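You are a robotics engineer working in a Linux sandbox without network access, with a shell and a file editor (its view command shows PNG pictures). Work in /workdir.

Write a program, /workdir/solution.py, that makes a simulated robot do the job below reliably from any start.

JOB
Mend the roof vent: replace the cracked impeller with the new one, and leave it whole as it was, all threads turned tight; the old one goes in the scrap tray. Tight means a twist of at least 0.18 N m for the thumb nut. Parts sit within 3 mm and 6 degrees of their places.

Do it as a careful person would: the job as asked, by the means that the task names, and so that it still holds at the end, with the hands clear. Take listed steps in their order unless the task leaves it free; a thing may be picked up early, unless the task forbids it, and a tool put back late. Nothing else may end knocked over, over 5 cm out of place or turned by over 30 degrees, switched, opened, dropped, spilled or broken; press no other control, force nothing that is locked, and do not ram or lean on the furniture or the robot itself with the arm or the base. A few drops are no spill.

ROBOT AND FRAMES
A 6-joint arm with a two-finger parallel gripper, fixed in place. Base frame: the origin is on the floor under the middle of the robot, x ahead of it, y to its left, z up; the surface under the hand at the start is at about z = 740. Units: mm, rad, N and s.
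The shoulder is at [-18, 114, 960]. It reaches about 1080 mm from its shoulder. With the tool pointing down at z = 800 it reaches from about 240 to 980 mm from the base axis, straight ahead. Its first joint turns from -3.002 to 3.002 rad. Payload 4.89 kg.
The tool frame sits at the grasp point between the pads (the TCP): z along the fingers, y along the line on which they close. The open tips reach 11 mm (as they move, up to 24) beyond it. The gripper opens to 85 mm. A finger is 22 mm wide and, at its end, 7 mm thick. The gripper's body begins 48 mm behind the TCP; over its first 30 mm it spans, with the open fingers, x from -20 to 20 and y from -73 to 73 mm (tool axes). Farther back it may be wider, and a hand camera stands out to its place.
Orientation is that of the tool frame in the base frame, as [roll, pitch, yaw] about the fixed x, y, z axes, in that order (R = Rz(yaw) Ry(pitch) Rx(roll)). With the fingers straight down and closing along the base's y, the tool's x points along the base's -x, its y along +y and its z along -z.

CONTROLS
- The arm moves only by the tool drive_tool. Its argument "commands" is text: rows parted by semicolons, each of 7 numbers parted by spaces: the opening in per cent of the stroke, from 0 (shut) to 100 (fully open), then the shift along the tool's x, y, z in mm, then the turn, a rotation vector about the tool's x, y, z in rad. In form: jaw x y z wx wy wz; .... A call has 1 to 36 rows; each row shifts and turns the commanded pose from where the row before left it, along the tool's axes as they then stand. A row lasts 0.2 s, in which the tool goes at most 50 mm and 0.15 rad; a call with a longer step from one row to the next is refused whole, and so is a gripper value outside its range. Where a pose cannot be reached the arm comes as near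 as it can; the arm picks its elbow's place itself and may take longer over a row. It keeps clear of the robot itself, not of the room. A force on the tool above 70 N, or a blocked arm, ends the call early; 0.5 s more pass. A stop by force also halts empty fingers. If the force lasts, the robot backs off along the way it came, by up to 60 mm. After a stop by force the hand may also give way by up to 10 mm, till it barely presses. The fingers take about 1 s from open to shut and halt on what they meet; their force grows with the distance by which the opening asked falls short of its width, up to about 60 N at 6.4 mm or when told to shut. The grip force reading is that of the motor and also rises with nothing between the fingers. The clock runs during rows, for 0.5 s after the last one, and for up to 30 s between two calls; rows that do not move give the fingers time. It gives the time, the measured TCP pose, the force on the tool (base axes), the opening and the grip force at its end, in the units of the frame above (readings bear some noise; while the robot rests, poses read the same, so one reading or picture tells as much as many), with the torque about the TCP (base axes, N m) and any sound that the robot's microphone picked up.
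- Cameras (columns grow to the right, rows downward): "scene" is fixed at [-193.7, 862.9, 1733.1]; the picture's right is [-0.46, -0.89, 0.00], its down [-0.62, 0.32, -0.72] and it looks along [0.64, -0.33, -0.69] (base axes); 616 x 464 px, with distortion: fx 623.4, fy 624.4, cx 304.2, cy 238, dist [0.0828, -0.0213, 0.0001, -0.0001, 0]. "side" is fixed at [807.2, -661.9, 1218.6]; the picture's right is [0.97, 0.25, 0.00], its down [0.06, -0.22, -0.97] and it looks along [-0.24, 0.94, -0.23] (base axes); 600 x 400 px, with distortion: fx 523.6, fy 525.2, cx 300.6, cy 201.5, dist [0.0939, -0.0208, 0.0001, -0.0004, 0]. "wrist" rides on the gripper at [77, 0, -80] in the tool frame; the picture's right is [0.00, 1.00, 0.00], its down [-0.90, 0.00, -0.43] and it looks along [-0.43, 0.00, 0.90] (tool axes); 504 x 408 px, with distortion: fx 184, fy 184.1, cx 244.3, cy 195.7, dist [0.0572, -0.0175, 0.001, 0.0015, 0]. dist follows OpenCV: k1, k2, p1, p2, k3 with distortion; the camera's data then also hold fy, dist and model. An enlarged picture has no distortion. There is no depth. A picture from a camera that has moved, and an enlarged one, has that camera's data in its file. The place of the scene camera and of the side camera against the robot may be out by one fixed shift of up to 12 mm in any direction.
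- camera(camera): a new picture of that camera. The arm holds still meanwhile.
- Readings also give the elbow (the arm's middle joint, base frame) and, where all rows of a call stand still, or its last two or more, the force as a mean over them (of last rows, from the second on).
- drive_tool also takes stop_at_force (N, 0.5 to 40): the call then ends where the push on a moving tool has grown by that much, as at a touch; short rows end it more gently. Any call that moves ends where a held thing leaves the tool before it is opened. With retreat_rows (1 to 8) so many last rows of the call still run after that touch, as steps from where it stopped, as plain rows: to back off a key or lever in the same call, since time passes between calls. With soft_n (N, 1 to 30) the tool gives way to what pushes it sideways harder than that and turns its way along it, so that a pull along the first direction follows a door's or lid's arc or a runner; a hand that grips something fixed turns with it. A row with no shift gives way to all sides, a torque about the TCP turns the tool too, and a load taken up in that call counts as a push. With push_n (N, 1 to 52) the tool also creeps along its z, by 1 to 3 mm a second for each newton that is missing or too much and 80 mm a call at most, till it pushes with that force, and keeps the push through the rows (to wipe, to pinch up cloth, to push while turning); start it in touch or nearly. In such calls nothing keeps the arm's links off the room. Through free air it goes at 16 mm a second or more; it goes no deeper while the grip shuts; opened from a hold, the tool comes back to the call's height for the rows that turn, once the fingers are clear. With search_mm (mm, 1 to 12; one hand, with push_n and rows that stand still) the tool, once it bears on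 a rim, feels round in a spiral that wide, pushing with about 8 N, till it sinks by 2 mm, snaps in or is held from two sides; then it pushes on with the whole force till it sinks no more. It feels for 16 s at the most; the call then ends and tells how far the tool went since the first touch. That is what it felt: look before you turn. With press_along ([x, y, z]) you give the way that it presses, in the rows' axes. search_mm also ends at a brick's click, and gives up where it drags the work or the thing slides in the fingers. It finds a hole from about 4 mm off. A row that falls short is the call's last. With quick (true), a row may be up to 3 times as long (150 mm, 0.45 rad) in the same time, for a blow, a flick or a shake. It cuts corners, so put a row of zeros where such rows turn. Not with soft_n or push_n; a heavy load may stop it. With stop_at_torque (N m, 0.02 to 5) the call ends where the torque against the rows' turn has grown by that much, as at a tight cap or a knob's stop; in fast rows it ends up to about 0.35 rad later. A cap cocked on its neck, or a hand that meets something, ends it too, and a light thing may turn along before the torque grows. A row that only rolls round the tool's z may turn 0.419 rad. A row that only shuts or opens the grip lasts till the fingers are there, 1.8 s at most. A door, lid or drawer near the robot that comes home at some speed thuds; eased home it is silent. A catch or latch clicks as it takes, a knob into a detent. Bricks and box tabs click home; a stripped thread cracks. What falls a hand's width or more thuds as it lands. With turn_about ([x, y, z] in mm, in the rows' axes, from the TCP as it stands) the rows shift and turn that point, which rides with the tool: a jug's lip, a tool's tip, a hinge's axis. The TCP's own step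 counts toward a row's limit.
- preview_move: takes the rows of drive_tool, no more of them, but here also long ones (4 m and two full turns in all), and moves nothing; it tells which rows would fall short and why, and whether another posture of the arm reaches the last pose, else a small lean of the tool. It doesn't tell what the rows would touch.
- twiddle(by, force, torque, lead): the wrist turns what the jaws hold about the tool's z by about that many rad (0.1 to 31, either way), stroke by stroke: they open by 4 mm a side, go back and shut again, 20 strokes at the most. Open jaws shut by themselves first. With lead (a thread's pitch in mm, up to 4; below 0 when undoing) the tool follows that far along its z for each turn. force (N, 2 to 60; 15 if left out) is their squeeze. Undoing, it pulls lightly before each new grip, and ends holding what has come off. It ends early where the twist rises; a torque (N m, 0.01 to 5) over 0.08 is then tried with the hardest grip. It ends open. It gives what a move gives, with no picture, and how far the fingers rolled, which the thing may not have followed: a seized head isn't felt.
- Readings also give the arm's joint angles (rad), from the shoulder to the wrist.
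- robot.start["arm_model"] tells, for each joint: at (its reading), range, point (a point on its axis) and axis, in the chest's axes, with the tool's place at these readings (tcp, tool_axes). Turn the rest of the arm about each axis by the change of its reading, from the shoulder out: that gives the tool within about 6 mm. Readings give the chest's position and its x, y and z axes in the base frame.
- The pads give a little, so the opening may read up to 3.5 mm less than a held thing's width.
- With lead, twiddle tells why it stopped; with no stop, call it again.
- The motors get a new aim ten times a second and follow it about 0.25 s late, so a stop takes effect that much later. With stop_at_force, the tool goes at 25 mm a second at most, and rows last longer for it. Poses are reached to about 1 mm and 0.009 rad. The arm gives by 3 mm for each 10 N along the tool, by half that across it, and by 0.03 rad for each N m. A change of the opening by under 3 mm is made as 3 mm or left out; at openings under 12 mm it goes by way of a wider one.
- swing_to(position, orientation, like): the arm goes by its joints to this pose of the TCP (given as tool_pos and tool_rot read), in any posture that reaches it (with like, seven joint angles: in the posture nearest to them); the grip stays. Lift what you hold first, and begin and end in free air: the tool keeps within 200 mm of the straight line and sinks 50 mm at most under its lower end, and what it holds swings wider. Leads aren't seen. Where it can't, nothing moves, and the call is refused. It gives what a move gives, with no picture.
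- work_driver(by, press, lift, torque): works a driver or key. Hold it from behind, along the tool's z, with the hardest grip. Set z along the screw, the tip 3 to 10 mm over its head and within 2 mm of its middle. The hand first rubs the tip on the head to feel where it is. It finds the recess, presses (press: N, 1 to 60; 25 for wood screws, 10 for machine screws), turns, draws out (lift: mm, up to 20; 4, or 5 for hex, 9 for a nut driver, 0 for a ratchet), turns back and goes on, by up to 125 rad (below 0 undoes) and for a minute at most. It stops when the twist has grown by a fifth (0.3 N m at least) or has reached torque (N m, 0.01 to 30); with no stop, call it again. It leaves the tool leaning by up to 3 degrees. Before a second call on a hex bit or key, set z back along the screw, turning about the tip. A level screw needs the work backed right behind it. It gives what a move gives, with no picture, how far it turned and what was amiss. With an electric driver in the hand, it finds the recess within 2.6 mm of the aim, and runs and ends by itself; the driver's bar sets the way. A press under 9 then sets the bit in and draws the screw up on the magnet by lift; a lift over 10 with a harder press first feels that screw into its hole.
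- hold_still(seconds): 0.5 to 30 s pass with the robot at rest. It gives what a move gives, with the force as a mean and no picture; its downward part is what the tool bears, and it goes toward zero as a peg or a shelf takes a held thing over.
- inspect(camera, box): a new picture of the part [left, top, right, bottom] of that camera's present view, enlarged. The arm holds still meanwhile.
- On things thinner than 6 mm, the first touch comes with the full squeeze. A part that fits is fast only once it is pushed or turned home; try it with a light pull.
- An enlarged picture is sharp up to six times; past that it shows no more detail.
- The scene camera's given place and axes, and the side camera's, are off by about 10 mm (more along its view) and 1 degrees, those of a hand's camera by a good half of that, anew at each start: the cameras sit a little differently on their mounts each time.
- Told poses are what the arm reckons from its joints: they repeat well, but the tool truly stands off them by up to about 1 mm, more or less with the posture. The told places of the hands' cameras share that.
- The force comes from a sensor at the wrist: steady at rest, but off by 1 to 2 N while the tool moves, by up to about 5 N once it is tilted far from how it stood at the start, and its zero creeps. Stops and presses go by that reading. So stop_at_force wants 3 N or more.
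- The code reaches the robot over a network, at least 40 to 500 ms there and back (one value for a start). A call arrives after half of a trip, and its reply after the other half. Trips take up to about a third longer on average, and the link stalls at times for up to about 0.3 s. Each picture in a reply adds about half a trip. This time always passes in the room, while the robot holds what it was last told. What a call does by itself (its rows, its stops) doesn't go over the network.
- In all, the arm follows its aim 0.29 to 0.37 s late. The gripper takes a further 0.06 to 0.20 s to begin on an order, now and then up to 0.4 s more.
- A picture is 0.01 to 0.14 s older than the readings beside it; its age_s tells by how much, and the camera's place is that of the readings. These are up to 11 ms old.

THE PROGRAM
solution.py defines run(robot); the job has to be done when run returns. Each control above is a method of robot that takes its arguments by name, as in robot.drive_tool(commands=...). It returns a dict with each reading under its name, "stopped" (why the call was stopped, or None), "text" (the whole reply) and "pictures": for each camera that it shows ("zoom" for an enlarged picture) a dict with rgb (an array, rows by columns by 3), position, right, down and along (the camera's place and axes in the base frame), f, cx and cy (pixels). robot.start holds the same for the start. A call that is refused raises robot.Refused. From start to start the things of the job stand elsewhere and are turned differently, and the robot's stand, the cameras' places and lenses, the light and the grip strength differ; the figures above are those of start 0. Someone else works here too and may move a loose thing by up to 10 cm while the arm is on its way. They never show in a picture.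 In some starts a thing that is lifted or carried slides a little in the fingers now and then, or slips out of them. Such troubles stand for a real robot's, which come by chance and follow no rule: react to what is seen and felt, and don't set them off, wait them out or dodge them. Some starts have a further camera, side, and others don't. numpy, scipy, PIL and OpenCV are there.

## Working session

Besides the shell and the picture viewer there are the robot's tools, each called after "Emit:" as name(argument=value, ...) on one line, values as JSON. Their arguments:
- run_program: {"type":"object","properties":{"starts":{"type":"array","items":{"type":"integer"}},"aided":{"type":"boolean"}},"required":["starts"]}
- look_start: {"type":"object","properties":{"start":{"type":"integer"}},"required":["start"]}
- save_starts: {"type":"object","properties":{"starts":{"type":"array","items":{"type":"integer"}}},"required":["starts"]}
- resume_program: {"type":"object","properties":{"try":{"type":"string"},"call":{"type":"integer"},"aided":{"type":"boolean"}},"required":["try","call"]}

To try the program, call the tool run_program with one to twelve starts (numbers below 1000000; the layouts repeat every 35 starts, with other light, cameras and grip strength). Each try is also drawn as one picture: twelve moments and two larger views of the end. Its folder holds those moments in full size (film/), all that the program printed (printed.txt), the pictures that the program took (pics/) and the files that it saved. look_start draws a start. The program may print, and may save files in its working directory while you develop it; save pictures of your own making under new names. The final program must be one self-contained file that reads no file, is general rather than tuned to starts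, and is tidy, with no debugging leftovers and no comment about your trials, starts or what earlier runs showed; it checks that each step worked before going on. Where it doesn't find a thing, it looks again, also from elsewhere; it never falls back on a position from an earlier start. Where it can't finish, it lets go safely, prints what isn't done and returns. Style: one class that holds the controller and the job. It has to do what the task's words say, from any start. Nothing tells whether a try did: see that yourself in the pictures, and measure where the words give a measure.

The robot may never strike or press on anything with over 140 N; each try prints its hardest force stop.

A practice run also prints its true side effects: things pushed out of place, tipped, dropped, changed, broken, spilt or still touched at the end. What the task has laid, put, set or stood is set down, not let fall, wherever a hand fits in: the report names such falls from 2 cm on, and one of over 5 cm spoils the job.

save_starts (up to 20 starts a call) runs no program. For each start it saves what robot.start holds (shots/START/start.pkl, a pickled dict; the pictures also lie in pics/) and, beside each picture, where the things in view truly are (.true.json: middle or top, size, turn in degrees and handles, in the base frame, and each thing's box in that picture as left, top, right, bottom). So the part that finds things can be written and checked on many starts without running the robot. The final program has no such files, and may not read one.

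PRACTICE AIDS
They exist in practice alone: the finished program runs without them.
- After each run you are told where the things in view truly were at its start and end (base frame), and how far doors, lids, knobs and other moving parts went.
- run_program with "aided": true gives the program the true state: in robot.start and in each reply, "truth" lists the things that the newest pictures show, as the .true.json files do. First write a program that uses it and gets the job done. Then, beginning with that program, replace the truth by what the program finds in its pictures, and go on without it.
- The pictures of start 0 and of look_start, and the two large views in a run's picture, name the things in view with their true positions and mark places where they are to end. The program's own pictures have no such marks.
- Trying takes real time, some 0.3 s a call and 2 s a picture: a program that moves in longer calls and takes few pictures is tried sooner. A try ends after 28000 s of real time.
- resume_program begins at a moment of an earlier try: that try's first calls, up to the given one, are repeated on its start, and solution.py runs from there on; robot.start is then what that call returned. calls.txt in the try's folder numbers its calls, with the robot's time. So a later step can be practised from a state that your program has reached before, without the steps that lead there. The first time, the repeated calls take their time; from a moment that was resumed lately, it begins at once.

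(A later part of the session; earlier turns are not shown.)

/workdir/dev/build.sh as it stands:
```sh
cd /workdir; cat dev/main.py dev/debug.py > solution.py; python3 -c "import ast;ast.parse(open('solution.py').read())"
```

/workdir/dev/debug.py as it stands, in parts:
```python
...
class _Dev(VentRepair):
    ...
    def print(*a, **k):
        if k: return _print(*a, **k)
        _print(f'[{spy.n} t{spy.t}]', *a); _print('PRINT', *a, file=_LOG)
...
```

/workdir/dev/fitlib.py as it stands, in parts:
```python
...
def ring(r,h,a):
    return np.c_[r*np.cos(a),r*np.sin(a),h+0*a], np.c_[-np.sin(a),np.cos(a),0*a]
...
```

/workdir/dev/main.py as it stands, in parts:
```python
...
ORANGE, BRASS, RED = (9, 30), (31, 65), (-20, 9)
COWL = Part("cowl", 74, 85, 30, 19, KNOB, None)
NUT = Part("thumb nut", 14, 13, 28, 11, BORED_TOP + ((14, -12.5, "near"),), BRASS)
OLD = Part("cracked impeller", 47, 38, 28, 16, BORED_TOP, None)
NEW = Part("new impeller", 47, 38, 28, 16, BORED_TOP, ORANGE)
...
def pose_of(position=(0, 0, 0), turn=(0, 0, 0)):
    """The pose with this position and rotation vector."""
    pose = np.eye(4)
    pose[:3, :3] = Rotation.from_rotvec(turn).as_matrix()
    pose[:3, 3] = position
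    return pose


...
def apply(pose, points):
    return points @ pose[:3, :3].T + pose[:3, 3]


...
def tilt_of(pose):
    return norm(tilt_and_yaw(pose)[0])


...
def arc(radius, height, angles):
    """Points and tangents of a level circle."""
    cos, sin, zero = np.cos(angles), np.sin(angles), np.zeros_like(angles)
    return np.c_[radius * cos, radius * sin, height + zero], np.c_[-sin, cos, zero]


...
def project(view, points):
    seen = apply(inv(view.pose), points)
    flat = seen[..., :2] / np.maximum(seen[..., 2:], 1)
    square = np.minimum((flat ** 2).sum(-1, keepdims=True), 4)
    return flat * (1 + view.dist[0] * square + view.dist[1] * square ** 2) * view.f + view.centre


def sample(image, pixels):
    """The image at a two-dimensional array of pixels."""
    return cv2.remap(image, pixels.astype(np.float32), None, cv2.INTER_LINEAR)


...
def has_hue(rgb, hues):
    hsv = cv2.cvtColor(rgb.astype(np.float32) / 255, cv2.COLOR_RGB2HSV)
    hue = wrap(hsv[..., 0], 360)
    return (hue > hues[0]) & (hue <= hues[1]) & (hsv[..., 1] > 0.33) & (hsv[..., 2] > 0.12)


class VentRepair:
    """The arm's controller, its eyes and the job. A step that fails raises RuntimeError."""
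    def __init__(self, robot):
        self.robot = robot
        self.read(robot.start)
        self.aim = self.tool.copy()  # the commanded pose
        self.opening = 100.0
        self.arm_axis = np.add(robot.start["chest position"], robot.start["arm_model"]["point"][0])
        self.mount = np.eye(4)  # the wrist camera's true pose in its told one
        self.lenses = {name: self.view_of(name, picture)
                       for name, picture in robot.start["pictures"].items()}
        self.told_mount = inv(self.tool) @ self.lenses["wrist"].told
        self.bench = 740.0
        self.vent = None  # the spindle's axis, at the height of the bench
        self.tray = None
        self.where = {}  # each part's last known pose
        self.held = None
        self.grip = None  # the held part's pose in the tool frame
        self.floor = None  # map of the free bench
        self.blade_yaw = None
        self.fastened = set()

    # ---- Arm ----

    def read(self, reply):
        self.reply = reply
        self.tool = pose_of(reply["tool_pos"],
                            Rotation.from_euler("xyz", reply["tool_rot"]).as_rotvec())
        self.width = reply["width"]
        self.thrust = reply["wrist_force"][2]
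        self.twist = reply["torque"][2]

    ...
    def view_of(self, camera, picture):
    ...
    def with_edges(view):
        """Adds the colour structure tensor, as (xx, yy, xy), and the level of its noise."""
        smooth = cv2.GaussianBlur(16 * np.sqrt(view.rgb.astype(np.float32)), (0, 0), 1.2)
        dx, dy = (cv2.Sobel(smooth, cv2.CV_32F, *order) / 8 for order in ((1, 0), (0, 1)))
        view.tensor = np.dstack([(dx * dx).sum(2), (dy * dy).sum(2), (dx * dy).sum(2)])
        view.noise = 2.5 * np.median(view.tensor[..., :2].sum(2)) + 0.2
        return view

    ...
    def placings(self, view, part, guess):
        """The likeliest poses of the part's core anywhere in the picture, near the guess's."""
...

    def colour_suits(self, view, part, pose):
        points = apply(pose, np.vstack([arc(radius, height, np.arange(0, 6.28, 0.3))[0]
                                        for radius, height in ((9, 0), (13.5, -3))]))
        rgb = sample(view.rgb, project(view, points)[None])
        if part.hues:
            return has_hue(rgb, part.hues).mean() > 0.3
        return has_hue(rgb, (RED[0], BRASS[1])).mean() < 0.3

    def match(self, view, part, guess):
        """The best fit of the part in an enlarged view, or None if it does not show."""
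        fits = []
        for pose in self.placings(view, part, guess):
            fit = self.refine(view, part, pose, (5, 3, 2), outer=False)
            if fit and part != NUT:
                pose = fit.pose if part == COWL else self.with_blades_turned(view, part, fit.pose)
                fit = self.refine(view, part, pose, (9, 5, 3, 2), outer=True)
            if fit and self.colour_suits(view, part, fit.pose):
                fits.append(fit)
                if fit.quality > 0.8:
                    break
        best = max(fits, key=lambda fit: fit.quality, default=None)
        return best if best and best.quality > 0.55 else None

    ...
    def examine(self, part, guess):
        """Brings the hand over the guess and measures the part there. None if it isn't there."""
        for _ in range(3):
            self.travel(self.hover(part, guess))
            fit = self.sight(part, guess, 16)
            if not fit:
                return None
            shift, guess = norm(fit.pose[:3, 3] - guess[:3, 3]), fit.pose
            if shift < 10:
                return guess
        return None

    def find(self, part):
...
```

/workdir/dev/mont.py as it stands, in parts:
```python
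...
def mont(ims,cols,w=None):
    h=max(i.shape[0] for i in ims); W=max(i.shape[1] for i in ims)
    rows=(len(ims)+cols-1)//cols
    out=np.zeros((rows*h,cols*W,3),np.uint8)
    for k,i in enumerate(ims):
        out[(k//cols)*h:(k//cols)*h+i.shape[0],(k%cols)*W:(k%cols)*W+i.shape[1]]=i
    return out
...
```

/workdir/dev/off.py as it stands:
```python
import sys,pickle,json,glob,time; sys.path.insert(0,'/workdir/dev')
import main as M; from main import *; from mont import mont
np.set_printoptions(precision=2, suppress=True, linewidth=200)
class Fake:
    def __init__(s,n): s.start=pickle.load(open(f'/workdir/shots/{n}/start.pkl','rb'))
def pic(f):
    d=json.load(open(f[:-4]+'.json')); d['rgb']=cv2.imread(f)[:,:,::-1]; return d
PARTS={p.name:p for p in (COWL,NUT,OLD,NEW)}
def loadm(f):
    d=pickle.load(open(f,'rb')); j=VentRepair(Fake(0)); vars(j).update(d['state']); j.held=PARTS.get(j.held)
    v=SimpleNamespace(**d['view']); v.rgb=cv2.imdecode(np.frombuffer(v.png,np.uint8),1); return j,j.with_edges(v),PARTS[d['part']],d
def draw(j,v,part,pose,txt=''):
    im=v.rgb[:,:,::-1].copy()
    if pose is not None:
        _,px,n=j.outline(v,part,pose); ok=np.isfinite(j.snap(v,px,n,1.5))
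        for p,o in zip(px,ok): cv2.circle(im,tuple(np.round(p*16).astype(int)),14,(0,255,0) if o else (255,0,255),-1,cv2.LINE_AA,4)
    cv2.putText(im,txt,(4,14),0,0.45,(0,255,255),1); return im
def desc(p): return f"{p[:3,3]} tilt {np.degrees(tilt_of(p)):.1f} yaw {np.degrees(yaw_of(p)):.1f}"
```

```bash
cd /workdir/dev; cat > t7.py <<'EOF'
from off import *
e=pose_of([1.02,-2.69,-4.25],np.radians([0.41,-0.21,-0.71]))
ims=[]
for f,part,g,w in [('005_start1/pics/043',NUT,(490,615,829),85),('005_start1/pics/058',NUT,(494,611,826),28),('007_start1/pics/085',NUT,(492,611,888),28),('007_start1/pics/093',NUT,(320,570,753),40),('007_start1/pics/125',OLD,(492,611,892),28),('007_start1/pics/133',OLD,(620,469,782),40),('008_start1/pics/147',NEW,(357,739,778),40),('008_start1/pics/153',NEW,(491,611,877),28),('004_start1/pics/003',COWL,(491,611,877),85)]:
    j=VentRepair(Fake(1)); j.mount=e; j.width=w
    v=j.with_edges(j.view_of('wrist',pic(f'/workdir/runs/{f}_zoom.png'))); j.tool=v.told@inv(j.told_mount)
    t=time.time(); fit=j.match(v,part,pose_of(g)); print(f,part.name,fit and (round(fit.quality,2),desc(fit.pose)),round(time.time()-t,1))
    ims.append(draw(j,v,part,fit.pose if fit else j.placings(v,part,pose_of(g))[0],f))
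cv2.imwrite('/tmp/a.png',mont(ims,3))
EOF
python3 t7.py
```

```text
005_start1/pics/043 thumb nut (np.float64(0.86), '[492.96 613.19 823.78] tilt 2.1 yaw 2.1') 0.2
005_start1/pics/058 thumb nut (np.float64(0.89), '[492.04 611.77 827.1 ] tilt 0.1 yaw -4.7') 0.2
007_start1/pics/085 thumb nut (np.float64(0.76), '[491.31 610.78 890.94] tilt 1.0 yaw 27.6') 0.3
007_start1/pics/093 thumb nut None 0.3
007_start1/pics/125 cracked impeller (np.float64(0.84), '[491.93 612.21 891.59] tilt 0.4 yaw -45.0') 0.2
007_start1/pics/133 cracked impeller (np.float64(0.61), '[620.07 470.91 780.97] tilt 0.3 yaw 32.8') 0.5
008_start1/pics/147 new impeller (np.float64(0.88), '[357.44 740.22 777.66] tilt 0.2 yaw 17.7') 0.2
008_start1/pics/153 new impeller (np.float64(0.91), '[491.08 612.62 876.45] tilt 0.2 yaw 17.1') 0.2
004_start1/pics/003 cowl (np.float64(0.92), '[491.98 612.04 872.84] tilt 0.1 yaw 8.6') 0.3
```

View /tmp/a.png

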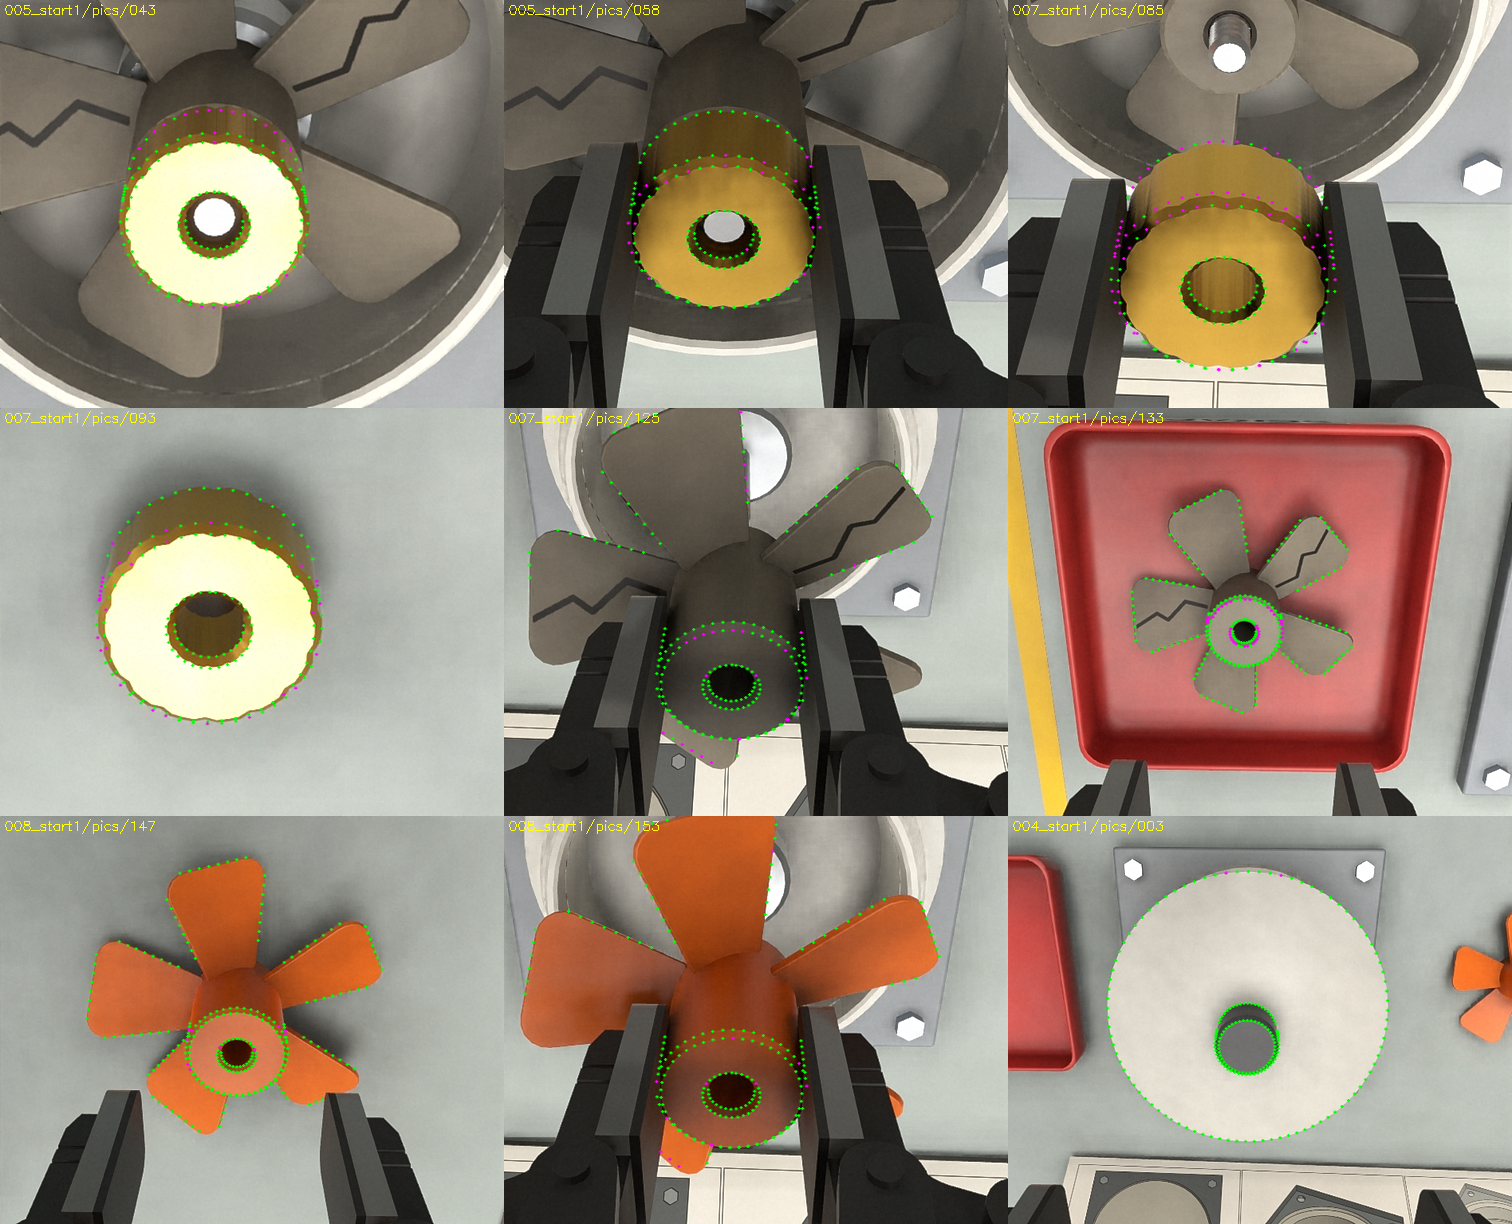

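```bash
cd /workdir; python3 - <<'EOF'
s=open('dev/main.py').read()
a=s.index('    def colour_suits'); b=s.index('    def match(self')
s=s[:a]+'''    def colour_suits(self, view, part, pose):
        """Whether the top and the near wall of the part's core have its colour, glare aside."""
        x, y, _ = apply(inv(pose), view.pose[:3, 3])
        angles = np.arctan2(y, x) + np.linspace(-0.7, 0.7, 8)
        rings = [arc(9, 0, 4 * angles)] + [arc(part.waist / 2, -depth, angles) for depth in (4, 8)]
        rgb = sample(view.rgb, project(view, apply(pose, np.vstack([ring[0] for ring in rings])))[None])
        if part.hues:
            return has_hue(rgb, part.hues).sum() > max(0.5 * (rgb.max(2) < 245).sum(), 3)
        return has_hue(rgb, (RED[0], BRASS[1])).mean() < 0.4

'''+s[b:]
s=s.replace('''            shift, guess = norm(fit.pose[:3, 3] - guess[:3, 3]), fit.pose
            if shift < 10:
                return guess
        return None
''','''            pose = self.supported(part, fit)
            shift, guess = norm(pose[:3, 3] - guess[:3, 3]), pose
            if shift < 10:
                return guess
        return None

    def supported(self, part, fit):
        """The fit's pose. The small nut's distance is taken from what it stands on."""
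        if part != NUT or tilt_of(fit.pose) > 0.12:
            return fit.pose
        ray = fit.pose[:3, 3] - fit.view.pose[:3, 3]
        line_of_sight = fit.pose[:3, 3] + np.arange(-6, 6, 0.1)[:, None] * ray / norm(ray)
        for miss in (norm((line_of_sight - self.vent)[:, :2], axis=1),
                     abs(line_of_sight[:, 2] - self.bench - part.height)):
            if miss.min() < 1.2:
                return pose_of(line_of_sight[miss.argmin()])
        return fit.pose
''')
s=s.replace('''        self.fastened = set()
''','''        self.fastened = set()
        self.idle_twist = self.twist
''')
open('dev/main.py','w').write(s)
EOF
cd dev; python3 t7.py; cd ..; sh dev/build.sh
```

```text
005_start1/pics/043 thumb nut (np.float64(0.86), '[492.96 613.19 823.78] tilt 2.1 yaw 2.1') 0.2
005_start1/pics/058 thumb nut (np.float64(0.89), '[492.04 611.77 827.1 ] tilt 0.1 yaw -4.7') 0.2
007_start1/pics/085 thumb nut (np.float64(0.76), '[491.31 610.78 890.94] tilt 1.0 yaw 27.6') 0.3
007_start1/pics/093 thumb nut (np.float64(0.9), '[323.29 571.44 749.87] tilt 2.4 yaw 4.3') 0.2
007_start1/pics/125 cracked impeller (np.float64(0.84), '[491.93 612.21 891.59] tilt 0.4 yaw -45.0') 0.2
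007_start1/pics/133 cracked impeller (np.float64(0.61), '[620.07 470.91 780.97] tilt 0.3 yaw 32.8') 0.5
008_start1/pics/147 new impeller (np.float64(0.88), '[357.44 740.22 777.66] tilt 0.2 yaw 17.7') 0.2
008_start1/pics/153 new impeller (np.float64(0.91), '[491.08 612.62 876.45] tilt 0.2 yaw 17.1') 0.2
004_start1/pics/003 cowl (np.float64(0.92), '[491.98 612.04 872.84] tilt 0.1 yaw 8.6') 0.3
```

Emit:
run_program(starts=[0], aided=true)

```text
start 0: the program crashed; ended at 788 s after 443 calls; force stops 0; side effects: none; picture: runs/014_start0/film.png
truly, at the start (base frame, mm): new impeller middle [462.0, 475.0, 759.0], turned -95.0 degrees; vent cowl middle [598.0, 576.0, 831.0], turned -45.0 degrees; cracked impeller middle [598.0, 575.0, 795.0], turned -45.0 degrees; scrap top [725.0, 435.0, 744.0], turned -45.0 degrees; scrap tray middle [725.0, 435.0, 755.0], turned -45.0 degrees
truly, at the end (base frame, mm): new impeller middle [462.0, 475.0, 759.0], turned -95.0 degrees; thumb nut middle [471.0, 678.0, 747.0], turned -28.0 degrees; vent cowl middle [538.0, 317.0, 782.0], turned -62.0 degrees; cracked impeller middle [726.0, 431.0, 763.0], turned -59.0 degrees; scrap top [725.0, 435.0, 744.0], turned -45.0 degrees; scrap tray middle [725.0, 435.0, 755.0], turned -45.0 degrees; lock collar middle [792.0, 283.0, 748.0], turned -45.0 degrees; lock collar middle [839.0, 330.0, 748.0], turned -45.0 degrees; red valve middle [851.0, 229.0, 779.0], turned -45.0 degrees; yellow valve middle [890.0, 267.0, 779.0], turned -45.0 degrees; lock collar middle [885.0, 376.0, 748.0], turned -45.0 degrees; blue valve middle [928.0, 305.0, 779.0], turned -45.0 degrees; valve holder middle [912.0, 290.0, 751.0], turned -45.0 degrees
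[196 t383.9] Setback: the cracked impeller is nowhere to be seen
[246 t461.3] Setback: the cracked impeller is nowhere to be seen
[295 t540.7] Setback: the cracked impeller is nowhere to be seen
[345 t621.3] Setback: the cracked impeller is nowhere to be seen
[394 t699.0] Setback: the cracked impeller is nowhere to be seen
[443 t775.5] Setback: the cracked impeller is nowhere to be seen
Traceback (most recent call last):
  File "solution.py", line 1096, in run
    _Dev(spy).mend()
    ~~~~~~~~~~~~~~^^
  File "solution.py", line 1038, in mend
    self.bring(OLD, self.scrap, self.scrapped)
    ~~~~~~~~~~^^^^^^^^^^^^^^^^^^^^^^^^^^^^^^^^
  File "solution.py", line 1088, in bring
    _log('==== BRING', part.name, deliver.__name__, 'call', s.robot.n); return super().bring(part, deliver, *a)
                                                                               ~~~~~~~~~~~~~^^^^^^^^^^^^^^^^^^^
  File "solution.py", line 1030, in bring
    raise RuntimeError(f"the {part.name} did not get to its place")
RuntimeError: the cracked impeller did not get to its place
```

```bash
cd /workdir; grep -v '^[0-9]' runs/014_start0/log.txt | head -60 | cut -c1-230
```

```text
  MATCH#1 3 cowl scene held=False guess [1159.9 -643.9  873. ] -> None cpu 0.5 TRUE [598.0, 576.0] 873.0 tilt 0 yaw -45.0
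  MATCH#2 4 cowl scene held=False guess [571.9 588.1 873. ] -> q 0.97 n 197 [592.21 578.01 853.3 ] tilt 1.0 yaw 3.7 cpu 0.3 TRUE [598.0, 576.0] 873.0 tilt 0 yaw -45.0
  MATCH#3 6 cowl wrist held=False guess [592.21 578.01 873.  ] -> q 0.71 n 172 [594.12 569.57 880.9 ] tilt 0.3 yaw 3.5 cpu 0.4 TRUE [598.0, 576.0] 873.0 tilt 0 yaw -45.0
  MATCH#4 8 cowl wrist held=False guess [594.12 569.57 880.9 ] -> q 0.88 n 194 [594.32 569.49 879.95] tilt 0.4 yaw -40.7 cpu 0.3 TRUE [598.0, 576.0] 873.0 tilt 0 yaw -45.0
  MATCH#5 10 cowl wrist held=False guess [594.12 569.57 880.9 ] -> q 0.93 n 196 [594.36 569.45 880.73] tilt 0.5 yaw 0.6 cpu 0.3 TRUE [598.0, 576.0] 873.0 tilt 0 yaw -45.0
  MATCH#6 12 cowl wrist held=False guess [594.12 569.57 880.9 ] -> q 0.83 n 195 [593.6  568.69 877.62] tilt 0.4 yaw -7.2 cpu 0.2 TRUE [598.0, 576.0] 873.0 tilt 0 yaw -45.0
  MATCH#7 14 cowl wrist held=False guess [594.12 569.57 880.9 ] -> q 0.86 n 182 [604.53 577.08 880.07] tilt 0.4 yaw -14.8 cpu 0.2 TRUE [598.0, 576.0] 873.0 tilt 0 yaw -45.0
  MATCH#8 16 cowl wrist held=False guess [594.12 569.57 880.9 ] -> q 0.92 n 198 [594.43 569.24 880.26] tilt 0.4 yaw 22.8 cpu 0.2 TRUE [598.0, 576.0] 873.0 tilt 0 yaw -45.0
  MATCH#9 18 cowl wrist held=False guess [594.12 569.57 880.9 ] -> q 0.88 n 182 [592.93 582.11 880.18] tilt 0.7 yaw 29.7 cpu 0.2 TRUE [598.0, 576.0] 873.0 tilt 0 yaw -45.0
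  ADJUST [597.45 576.18 874.63] [4.6  3.47 7.89] [ 0.02 -0.37 -0.23]
  ADJUST [597.48 576.2  873.7 ] [4.6  2.89 8.68] [-0.03 -0.36 -0.23]
==== BRING cowl park call 22
  TRAY True [725.48 440.2  740.7 ] tilt 0.0 yaw 45.8 [725.0, 435.0, 744.0]
  MATCH#10 28 cowl wrist held=False guess [597.48 576.2  873.7 ] -> q 0.92 n 177 [597.25 576.26 873.8 ] tilt 0.1 yaw -36.4 cpu 0.2 TRUE [598.0, 576.0] 873.0 tilt 0 yaw -45.0
  MATCH#11 36 cowl wrist held=True guess [538.15 316.27 870.5 ] -> q 0.82 n 138 [538.48 316.1  870.15] tilt 0.6 yaw -15.2 cpu 0.2 TRUE [538.0, 316.0] 871.0 tilt 0 yaw -62.0
  GRIP cowl pos [ 0.04 -0.09  4.35] change [-0.25 -0.27  0.35] rot [-0.17  0.53 -0.  ]
  MATCH#12 44 cowl wrist held=False guess [538.41 316.7  824.95] -> q 0.90 n 178 [538.4  316.48 825.47] tilt 0.1 yaw -8.0 cpu 0.2 TRUE [538.0, 317.0] 825.0 tilt 0 yaw -62.0
==== BRING thumb nut park call 44
  TRAY False [725.48 440.2  740.7 ] tilt 0.0 yaw 45.8 [725.0, 435.0, 744.0]
  MATCH#13 50 thumb nut wrist held=False guess [597.48 576.2  827.7 ] -> q 0.68 n 126 [598.9  577.58 823.42] tilt 4.9 yaw 15.6 cpu 0.3 TRUE [598.0, 576.0] 827.0 tilt 0 yaw -45.0
  MATCH#14 120 thumb nut wrist held=True guess [469.29 676.73 799.6 ] -> q 0.81 n 140 [467.38 675.49 802.34] tilt 0.2 yaw 167.0 cpu 0.2 TRUE [469.0, 677.0] 800.0 tilt 0 yaw -28.0
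  GRIP thumb nut pos [ 2.27  0.36 10.96] change [ 2.19  0.63 -2.74] rot [-0.12  0.21 -0.  ]
  MATCH#15 128 thumb nut wrist held=False guess [469.99 676.56 755.83] -> q 0.82 n 146 [469.91 676.73 756.67] tilt 0.4 yaw 165.6 cpu 0.2 TRUE [471.0, 678.0] 753.0 tilt 0 yaw -28.0
==== BRING cracked impeller scrap call 128
  MATCH#16 132 cracked impeller wrist held=False guess [597.48 576.2  814.7 ] -> q 0.63 n 216 [597.02 576.09 814.93] tilt 0.1 yaw 26.9 cpu 0.6 TRUE [598.0, 575.0] 814.0 tilt 0 yaw -45.0
  TRAY True [725.48 432.2  740.7 ] tilt 0.0 yaw 45.8 [725.0, 435.0, 744.0]
  TRAY True [725.48 432.2  740.7 ] tilt 0.0 yaw 45.8 [725.0, 435.0, 744.0]
  TRAY True [721.48 432.2  740.7 ] tilt 0.0 yaw 45.8 [725.0, 435.0, 744.0]
  MATCH#17 143 cracked impeller wrist held=True guess [725.45 431.62 862.93] -> q 0.80 n 192 [725.55 431.96 862.33] tilt 0.2 yaw 13.3 cpu 0.4 TRUE [727.0, 431.0] 862.0 tilt 0 yaw -59.0
  GRIP cracked impeller pos [-0.12  0.43  7.87] change [-0.23  0.27  0.59] rot [ 0.11  0.18 -0.34]
  MATCH#18 151 cracked impeller wrist held=False guess [725.35 432.26 782.63] -> None cpu 0.6 TRUE [726.0, 431.0] 782.0 tilt 0 yaw -59.0
  MATCH#19 154 cracked impeller wrist held=False guess [275.35 694.26 778.7 ] -> None cpu 0.6 TRUE [726.0, 431.0] 782.0 tilt 0 yaw -59.0
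  MATCH#20 155 cracked impeller wrist held=False guess [459.35 878.26 778.7 ] -> None cpu 0.6 TRUE [726.0, 431.0] 782.0 tilt 0 yaw -59.0
  MATCH#21 156 cracked impeller wrist held=False guess [459.35 882.26 778.7 ] -> None cpu 0.5 TRUE [726.0, 431.0] 782.0 tilt 0 yaw -59.0
  MATCH#22 157 cracked impeller wrist held=False guess [627.35 602.26 778.7 ] -> None cpu 0.6 TRUE [726.0, 431.0] 782.0 tilt 0 yaw -59.0
  MATCH#23 158 cracked impeller wrist held=False guess [623.35 598.26 778.7 ] -> None cpu 0.6 TRUE [726.0, 431.0] 782.0 tilt 0 yaw -59.0
  MATCH#24 161 cracked impeller wrist held=False guess [639.35 574.26 778.7 ] -> None cpu 0.6 TRUE [726.0, 431.0] 782.0 tilt 0 yaw -59.0
  MATCH#25 162 cracked impeller wrist held=False guess [275.35 850.26 778.7 ] -> None cpu 0.5 TRUE [726.0, 431.0] 782.0 tilt 0 yaw -59.0
  MATCH#26 163 cracked impeller wrist held=False guess [519.35 594.26 778.7 ] -> None cpu 0.5 TRUE [726.0, 431.0] 782.0 tilt 0 yaw -59.0
  MATCH#27 166 cracked impeller wrist held=False guess [595.35 618.26 778.7 ] -> None cpu 0.5 TRUE [726.0, 431.0] 782.0 tilt 0 yaw -59.0
  MATCH#28 167 cracked impeller wrist held=False guess [803.35 318.26 778.7 ] -> None cpu 0.6 TRUE [726.0, 431.0] 782.0 tilt 0 yaw -59.0
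  MATCH#29 168 cracked impeller wrist held=False guess [703.35 422.26 778.7 ] -> None cpu 0.6 TRUE [726.0, 431.0] 782.0 tilt 0 yaw -59.0
  MATCH#30 169 cracked impeller wrist held=False guess [843.35 562.26 778.7 ] -> None cpu 0.5 TRUE [726.0, 431.0] 782.0 tilt 0 yaw -59.0
  MATCH#31 172 cracked impeller wrist held=False guess [571.35 378.26 778.7 ] -> None cpu 0.5 TRUE [726.0, 431.0] 782.0 tilt 0 yaw -59.0
  MATCH#32 173 cracked impeller wrist held=False guess [567.35 382.26 778.7 ] -> None cpu 0.5 TRUE [726.0, 431.0] 782.0 tilt 0 yaw -59.0
  MATCH#33 174 cracked impeller wrist held=False guess [487.35 882.26 778.7 ] -> None cpu 0.5 TRUE [726.0, 431.0] 782.0 tilt 0 yaw -59.0
  MATCH#34 175 cracked impeller wrist held=False guess [455.35 806.26 778.7 ] -> None cpu 0.5 TRUE [726.0, 431.0] 782.0 tilt 0 yaw -59.0
  MATCH#35 176 cracked impeller wrist held=False guess [575.35 586.26 778.7 ] -> None cpu 0.5 TRUE [726.0, 431.0] 782.0 tilt 0 yaw -59.0
  MATCH#36 179 cracked impeller wrist held=False guess [479.35 350.26 778.7 ] -> None cpu 0.5 TRUE [726.0, 431.0] 782.0 tilt 0 yaw -59.0
  MATCH#37 180 cracked impeller wrist held=False guess [275.35 346.26 778.7 ] -> None cpu 0.5 TRUE [726.0, 431.0] 782.0 tilt 0 yaw -59.0
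  MATCH#38 181 cracked impeller wrist held=False guess [283.35 346.26 778.7 ] -> None cpu 0.6 TRUE [726.0, 431.0] 782.0 tilt 0 yaw -59.0
  MATCH#39 182 cracked impeller wrist held=False guess [279.35 346.26 778.7 ] -> None cpu 0.5 TRUE [726.0, 431.0] 782.0 tilt 0 yaw -59.0
  MATCH#40 183 cracked impeller wrist held=False guess [275.35 350.26 778.7 ] -> None cpu 0.5 TRUE [726.0, 431.0] 782.0 tilt 0 yaw -59.0
  MATCH#41 186 cracked impeller wrist held=False guess [627.35 -17.74 778.7 ] -> None cpu 0.4 TRUE [726.0, 431.0] 782.0 tilt 0 yaw -59.0
  MATCH#42 187 cracked impeller wrist held=False guess [591.35 626.26 778.7 ] -> None cpu 0.5 TRUE [726.0, 431.0] 782.0 tilt 0 yaw -59.0
  MATCH#43 188 cracked impeller wrist held=False guess [679.35 394.26 778.7 ] -> None cpu 0.5 TRUE [726.0, 431.0] 782.0 tilt 0 yaw -59.0
  MATCH#44 189 cracked impeller wrist held=False guess [551.35 518.26 778.7 ] -> None cpu 0.5 TRUE [726.0, 431.0] 782.0 tilt 0 yaw -59.0
  MATCH#45 190 cracked impeller wrist held=False guess [551.35 298.26 778.7 ] -> None cpu 0.5 TRUE [726.0, 431.0] 782.0 tilt 0 yaw -59.0
  MATCH#46 192 cracked impeller scene held=False guess [275.35 310.26 778.7 ] -> None cpu 0.3 TRUE [726.0, 431.0] 782.0 tilt 0 yaw -59.0
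  MATCH#47 193 cracked impeller scene held=False guess [275.35 314.26 778.7 ] -> None cpu 0.4 TRUE [726.0, 431.0] 782.0 tilt 0 yaw -59.0
```

View /workdir/runs/014_start0/film.png

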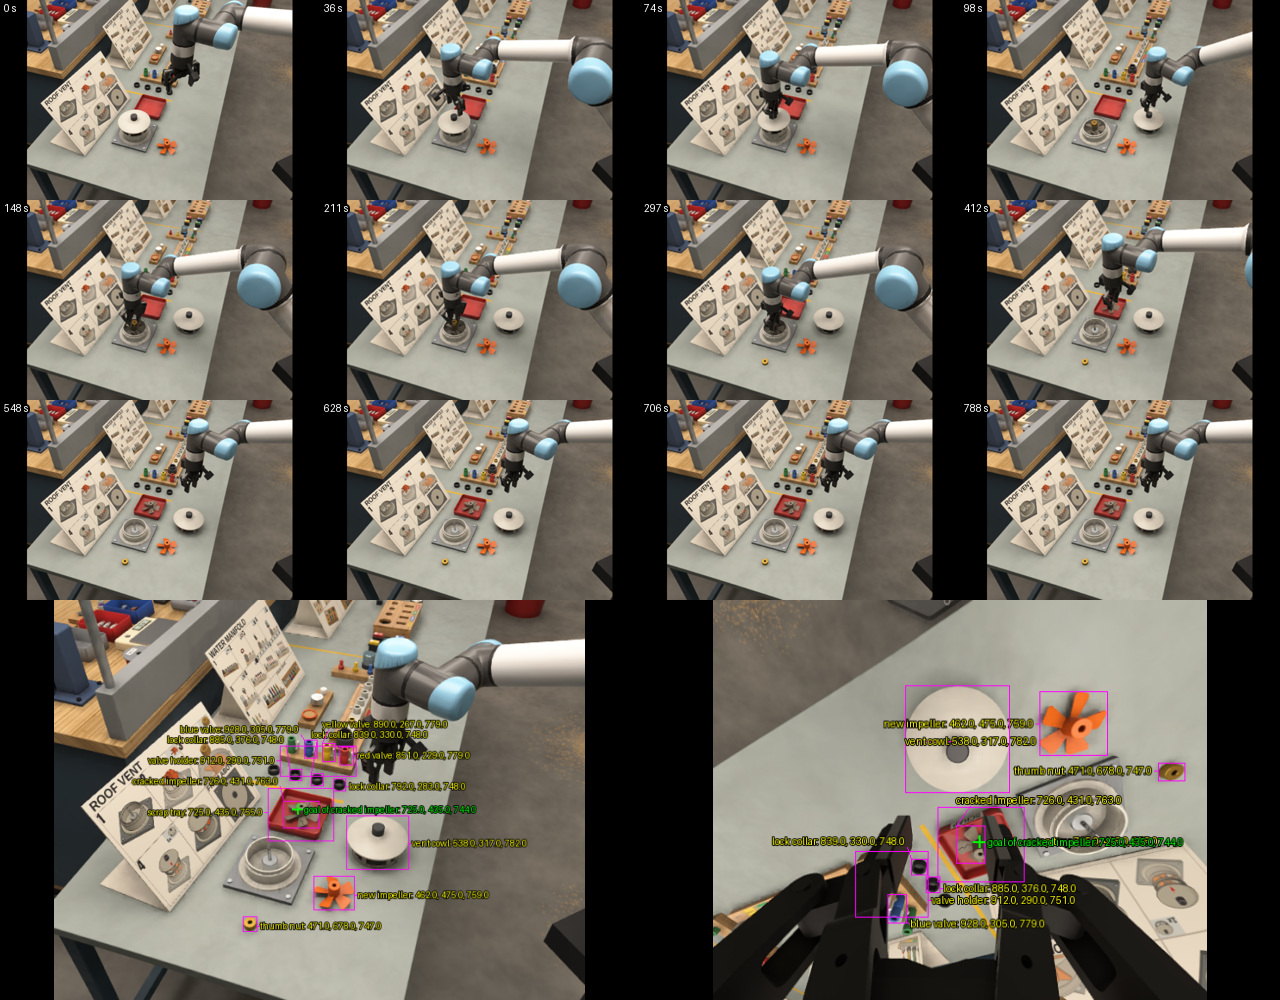

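```bash
cd /workdir/dev; cat > vm.py <<'EOF'
from off import *
# usage: vm.py run cols n1 n2 ...  (re-matches with the current code)
ims=[]
for a in sys.argv[2:]:
    if '_' in a: run=a; continue
    j,v,part,d=loadm(f'/workdir/runs/{run}/m{int(a):03d}.pkl')
    fit=j.match(v,part,d['guess']); tr=d['truth']
    print(run,a,part.name,fit and (round(fit.quality,2),desc(fit.pose)),tr and (tr['centre'][:2],tr['foot_top_z'][1],tr['tilt']))
    pl=None if fit else j.placings(v,part,d['guess'])
    ims.append(draw(j,v,part,fit.pose if fit else (pl[0] if pl else None),f'{run} {a} {fit and round(fit.quality,2)}'))
cv2.imwrite('/tmp/a.png',mont(ims,int(sys.argv[1])))
EOF
python3 vm.py 3 014_start0 13 14 15 16 17 18
```

```text
014_start0 13 thumb nut (np.float64(0.68), '[598.9  577.58 823.42] tilt 4.9 yaw 15.6') ([598.0, 576.0], 827.0, 0)
014_start0 14 thumb nut (np.float64(0.81), '[467.38 675.49 802.34] tilt 0.2 yaw 167.0') ([469.0, 677.0], 800.0, 0)
014_start0 15 thumb nut (np.float64(0.82), '[469.91 676.73 756.67] tilt 0.4 yaw 165.6') ([471.0, 678.0], 753.0, 0)
014_start0 16 cracked impeller (np.float64(0.63), '[597.02 576.09 814.93] tilt 0.1 yaw 26.9') ([598.0, 575.0], 814.0, 0)
014_start0 17 cracked impeller (np.float64(0.8), '[725.55 431.96 862.33] tilt 0.2 yaw 13.3') ([727.0, 431.0], 862.0, 0)
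014_start0 18 cracked impeller None ([726.0, 431.0], 782.0, 0)
```

View /tmp/a.png

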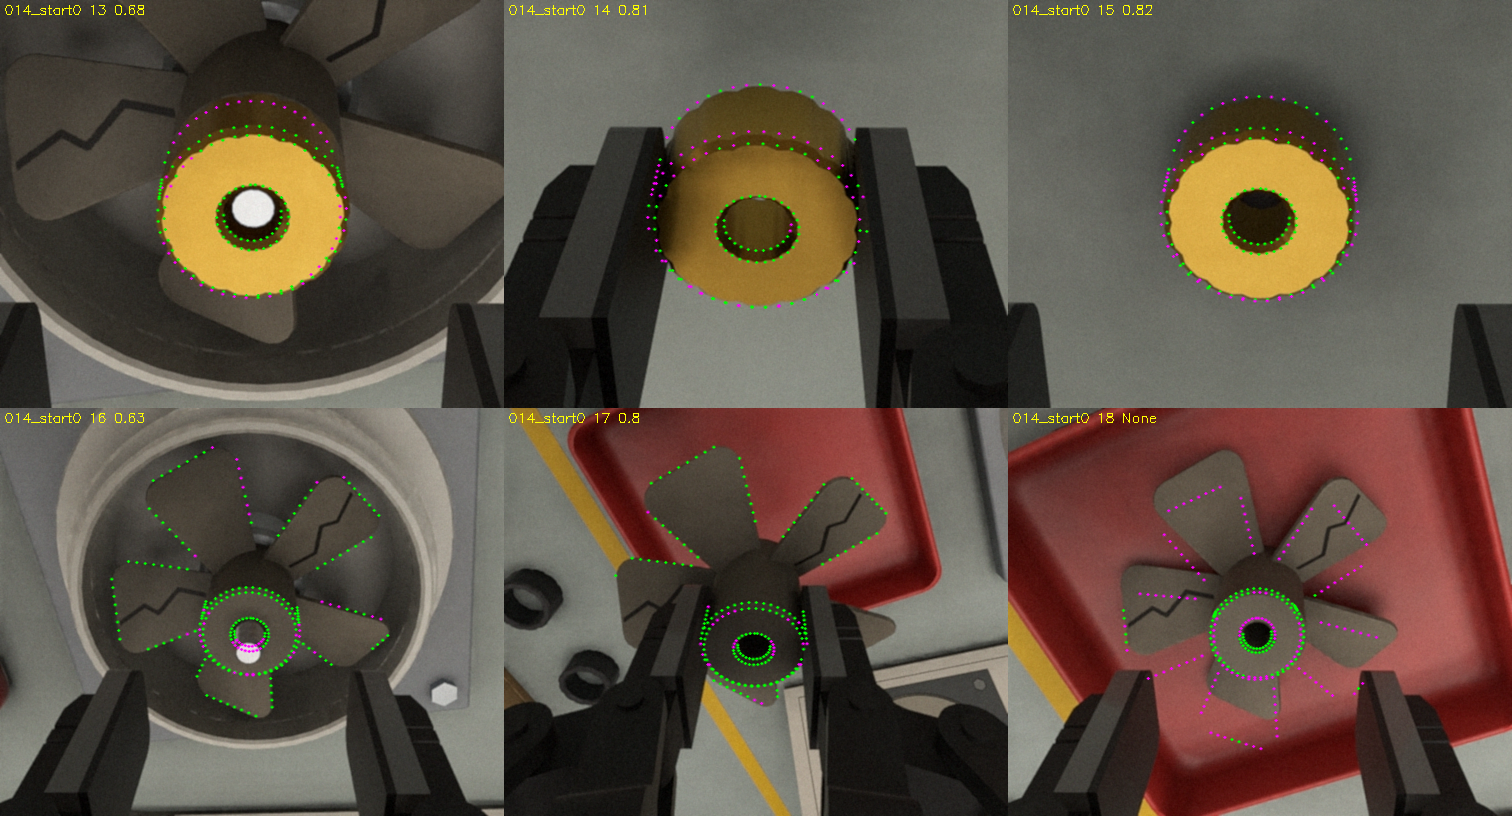

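```bash
cd /workdir/dev; cat > t8.py <<'EOF'
from off import *
from scipy.ndimage import map_coordinates
ims=[]
for m,z in ((15,753.7),(13,827.7)):
    j,v,part,d=loadm(f'/workdir/runs/014_start0/m{m:03d}.pkl')
    p=d['pose'][:3,3]; eye=v.pose[:3,3]; c=eye+(p-eye)*(z-eye[2])/(p[2]-eye[2]); print(c)
    th=np.radians(np.arange(0,360,0.5)); rr=np.arange(2,18,0.05)
    P=c+np.stack([rr[:,None]*np.cos(th),rr[:,None]*np.sin(th),0*rr[:,None]*th],-1)
    im=sample(v.rgb,project(v,P)); ims.append(im[:,:,::-1].copy())
    g=cv2.GaussianBlur(im[...,0].astype(np.float32),(0,0),2); dg=np.gradient(g,axis=0)
    ro=rr[(rr>11)][dg[rr>11].argmin(0)]; ri=rr[rr<8][dg[rr<8].argmax(0)]
    for r in (ro,ri):
        A=np.c_[np.ones_like(th),np.cos(th),np.sin(th)]; co=np.linalg.lstsq(A,r,rcond=None)[0]; res=r-A@co
        F=abs(np.fft.rfft(res))/len(th)*2; print(co,res.std(),np.argsort(-F)[:4],np.sort(F)[::-1][:4],res.min(),res.max())
cv2.imwrite('/tmp/a.png',mont(ims,2))
EOF
python3 t8.py
```

```text
[471.06 677.89 753.7 ]
[12.93 -0.01 -0.01] 0.14120153267752064 [14 28 42  3] [0.18 0.08 0.01 0.  ] -0.29105881652777654 0.13342957445054715
[ 5.26  0.   -0.  ] 0.057373236177650264 [14 28  2  3] [0.07 0.03 0.01 0.01] -0.1135157160297009 0.09172717543496933
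[596.98 576.32 827.7 ]
[12.93  0.05  0.04] 0.14160548992268593 [14 28 42 13] [0.18 0.08 0.02 0.01] -0.3074759746850404 0.16515692335544685
[5.26 0.06 0.04] 0.05715650563806922 [14 28  2  4] [0.07 0.03 0.01 0.01] -0.13089207517496515 0.0820828424550113
```

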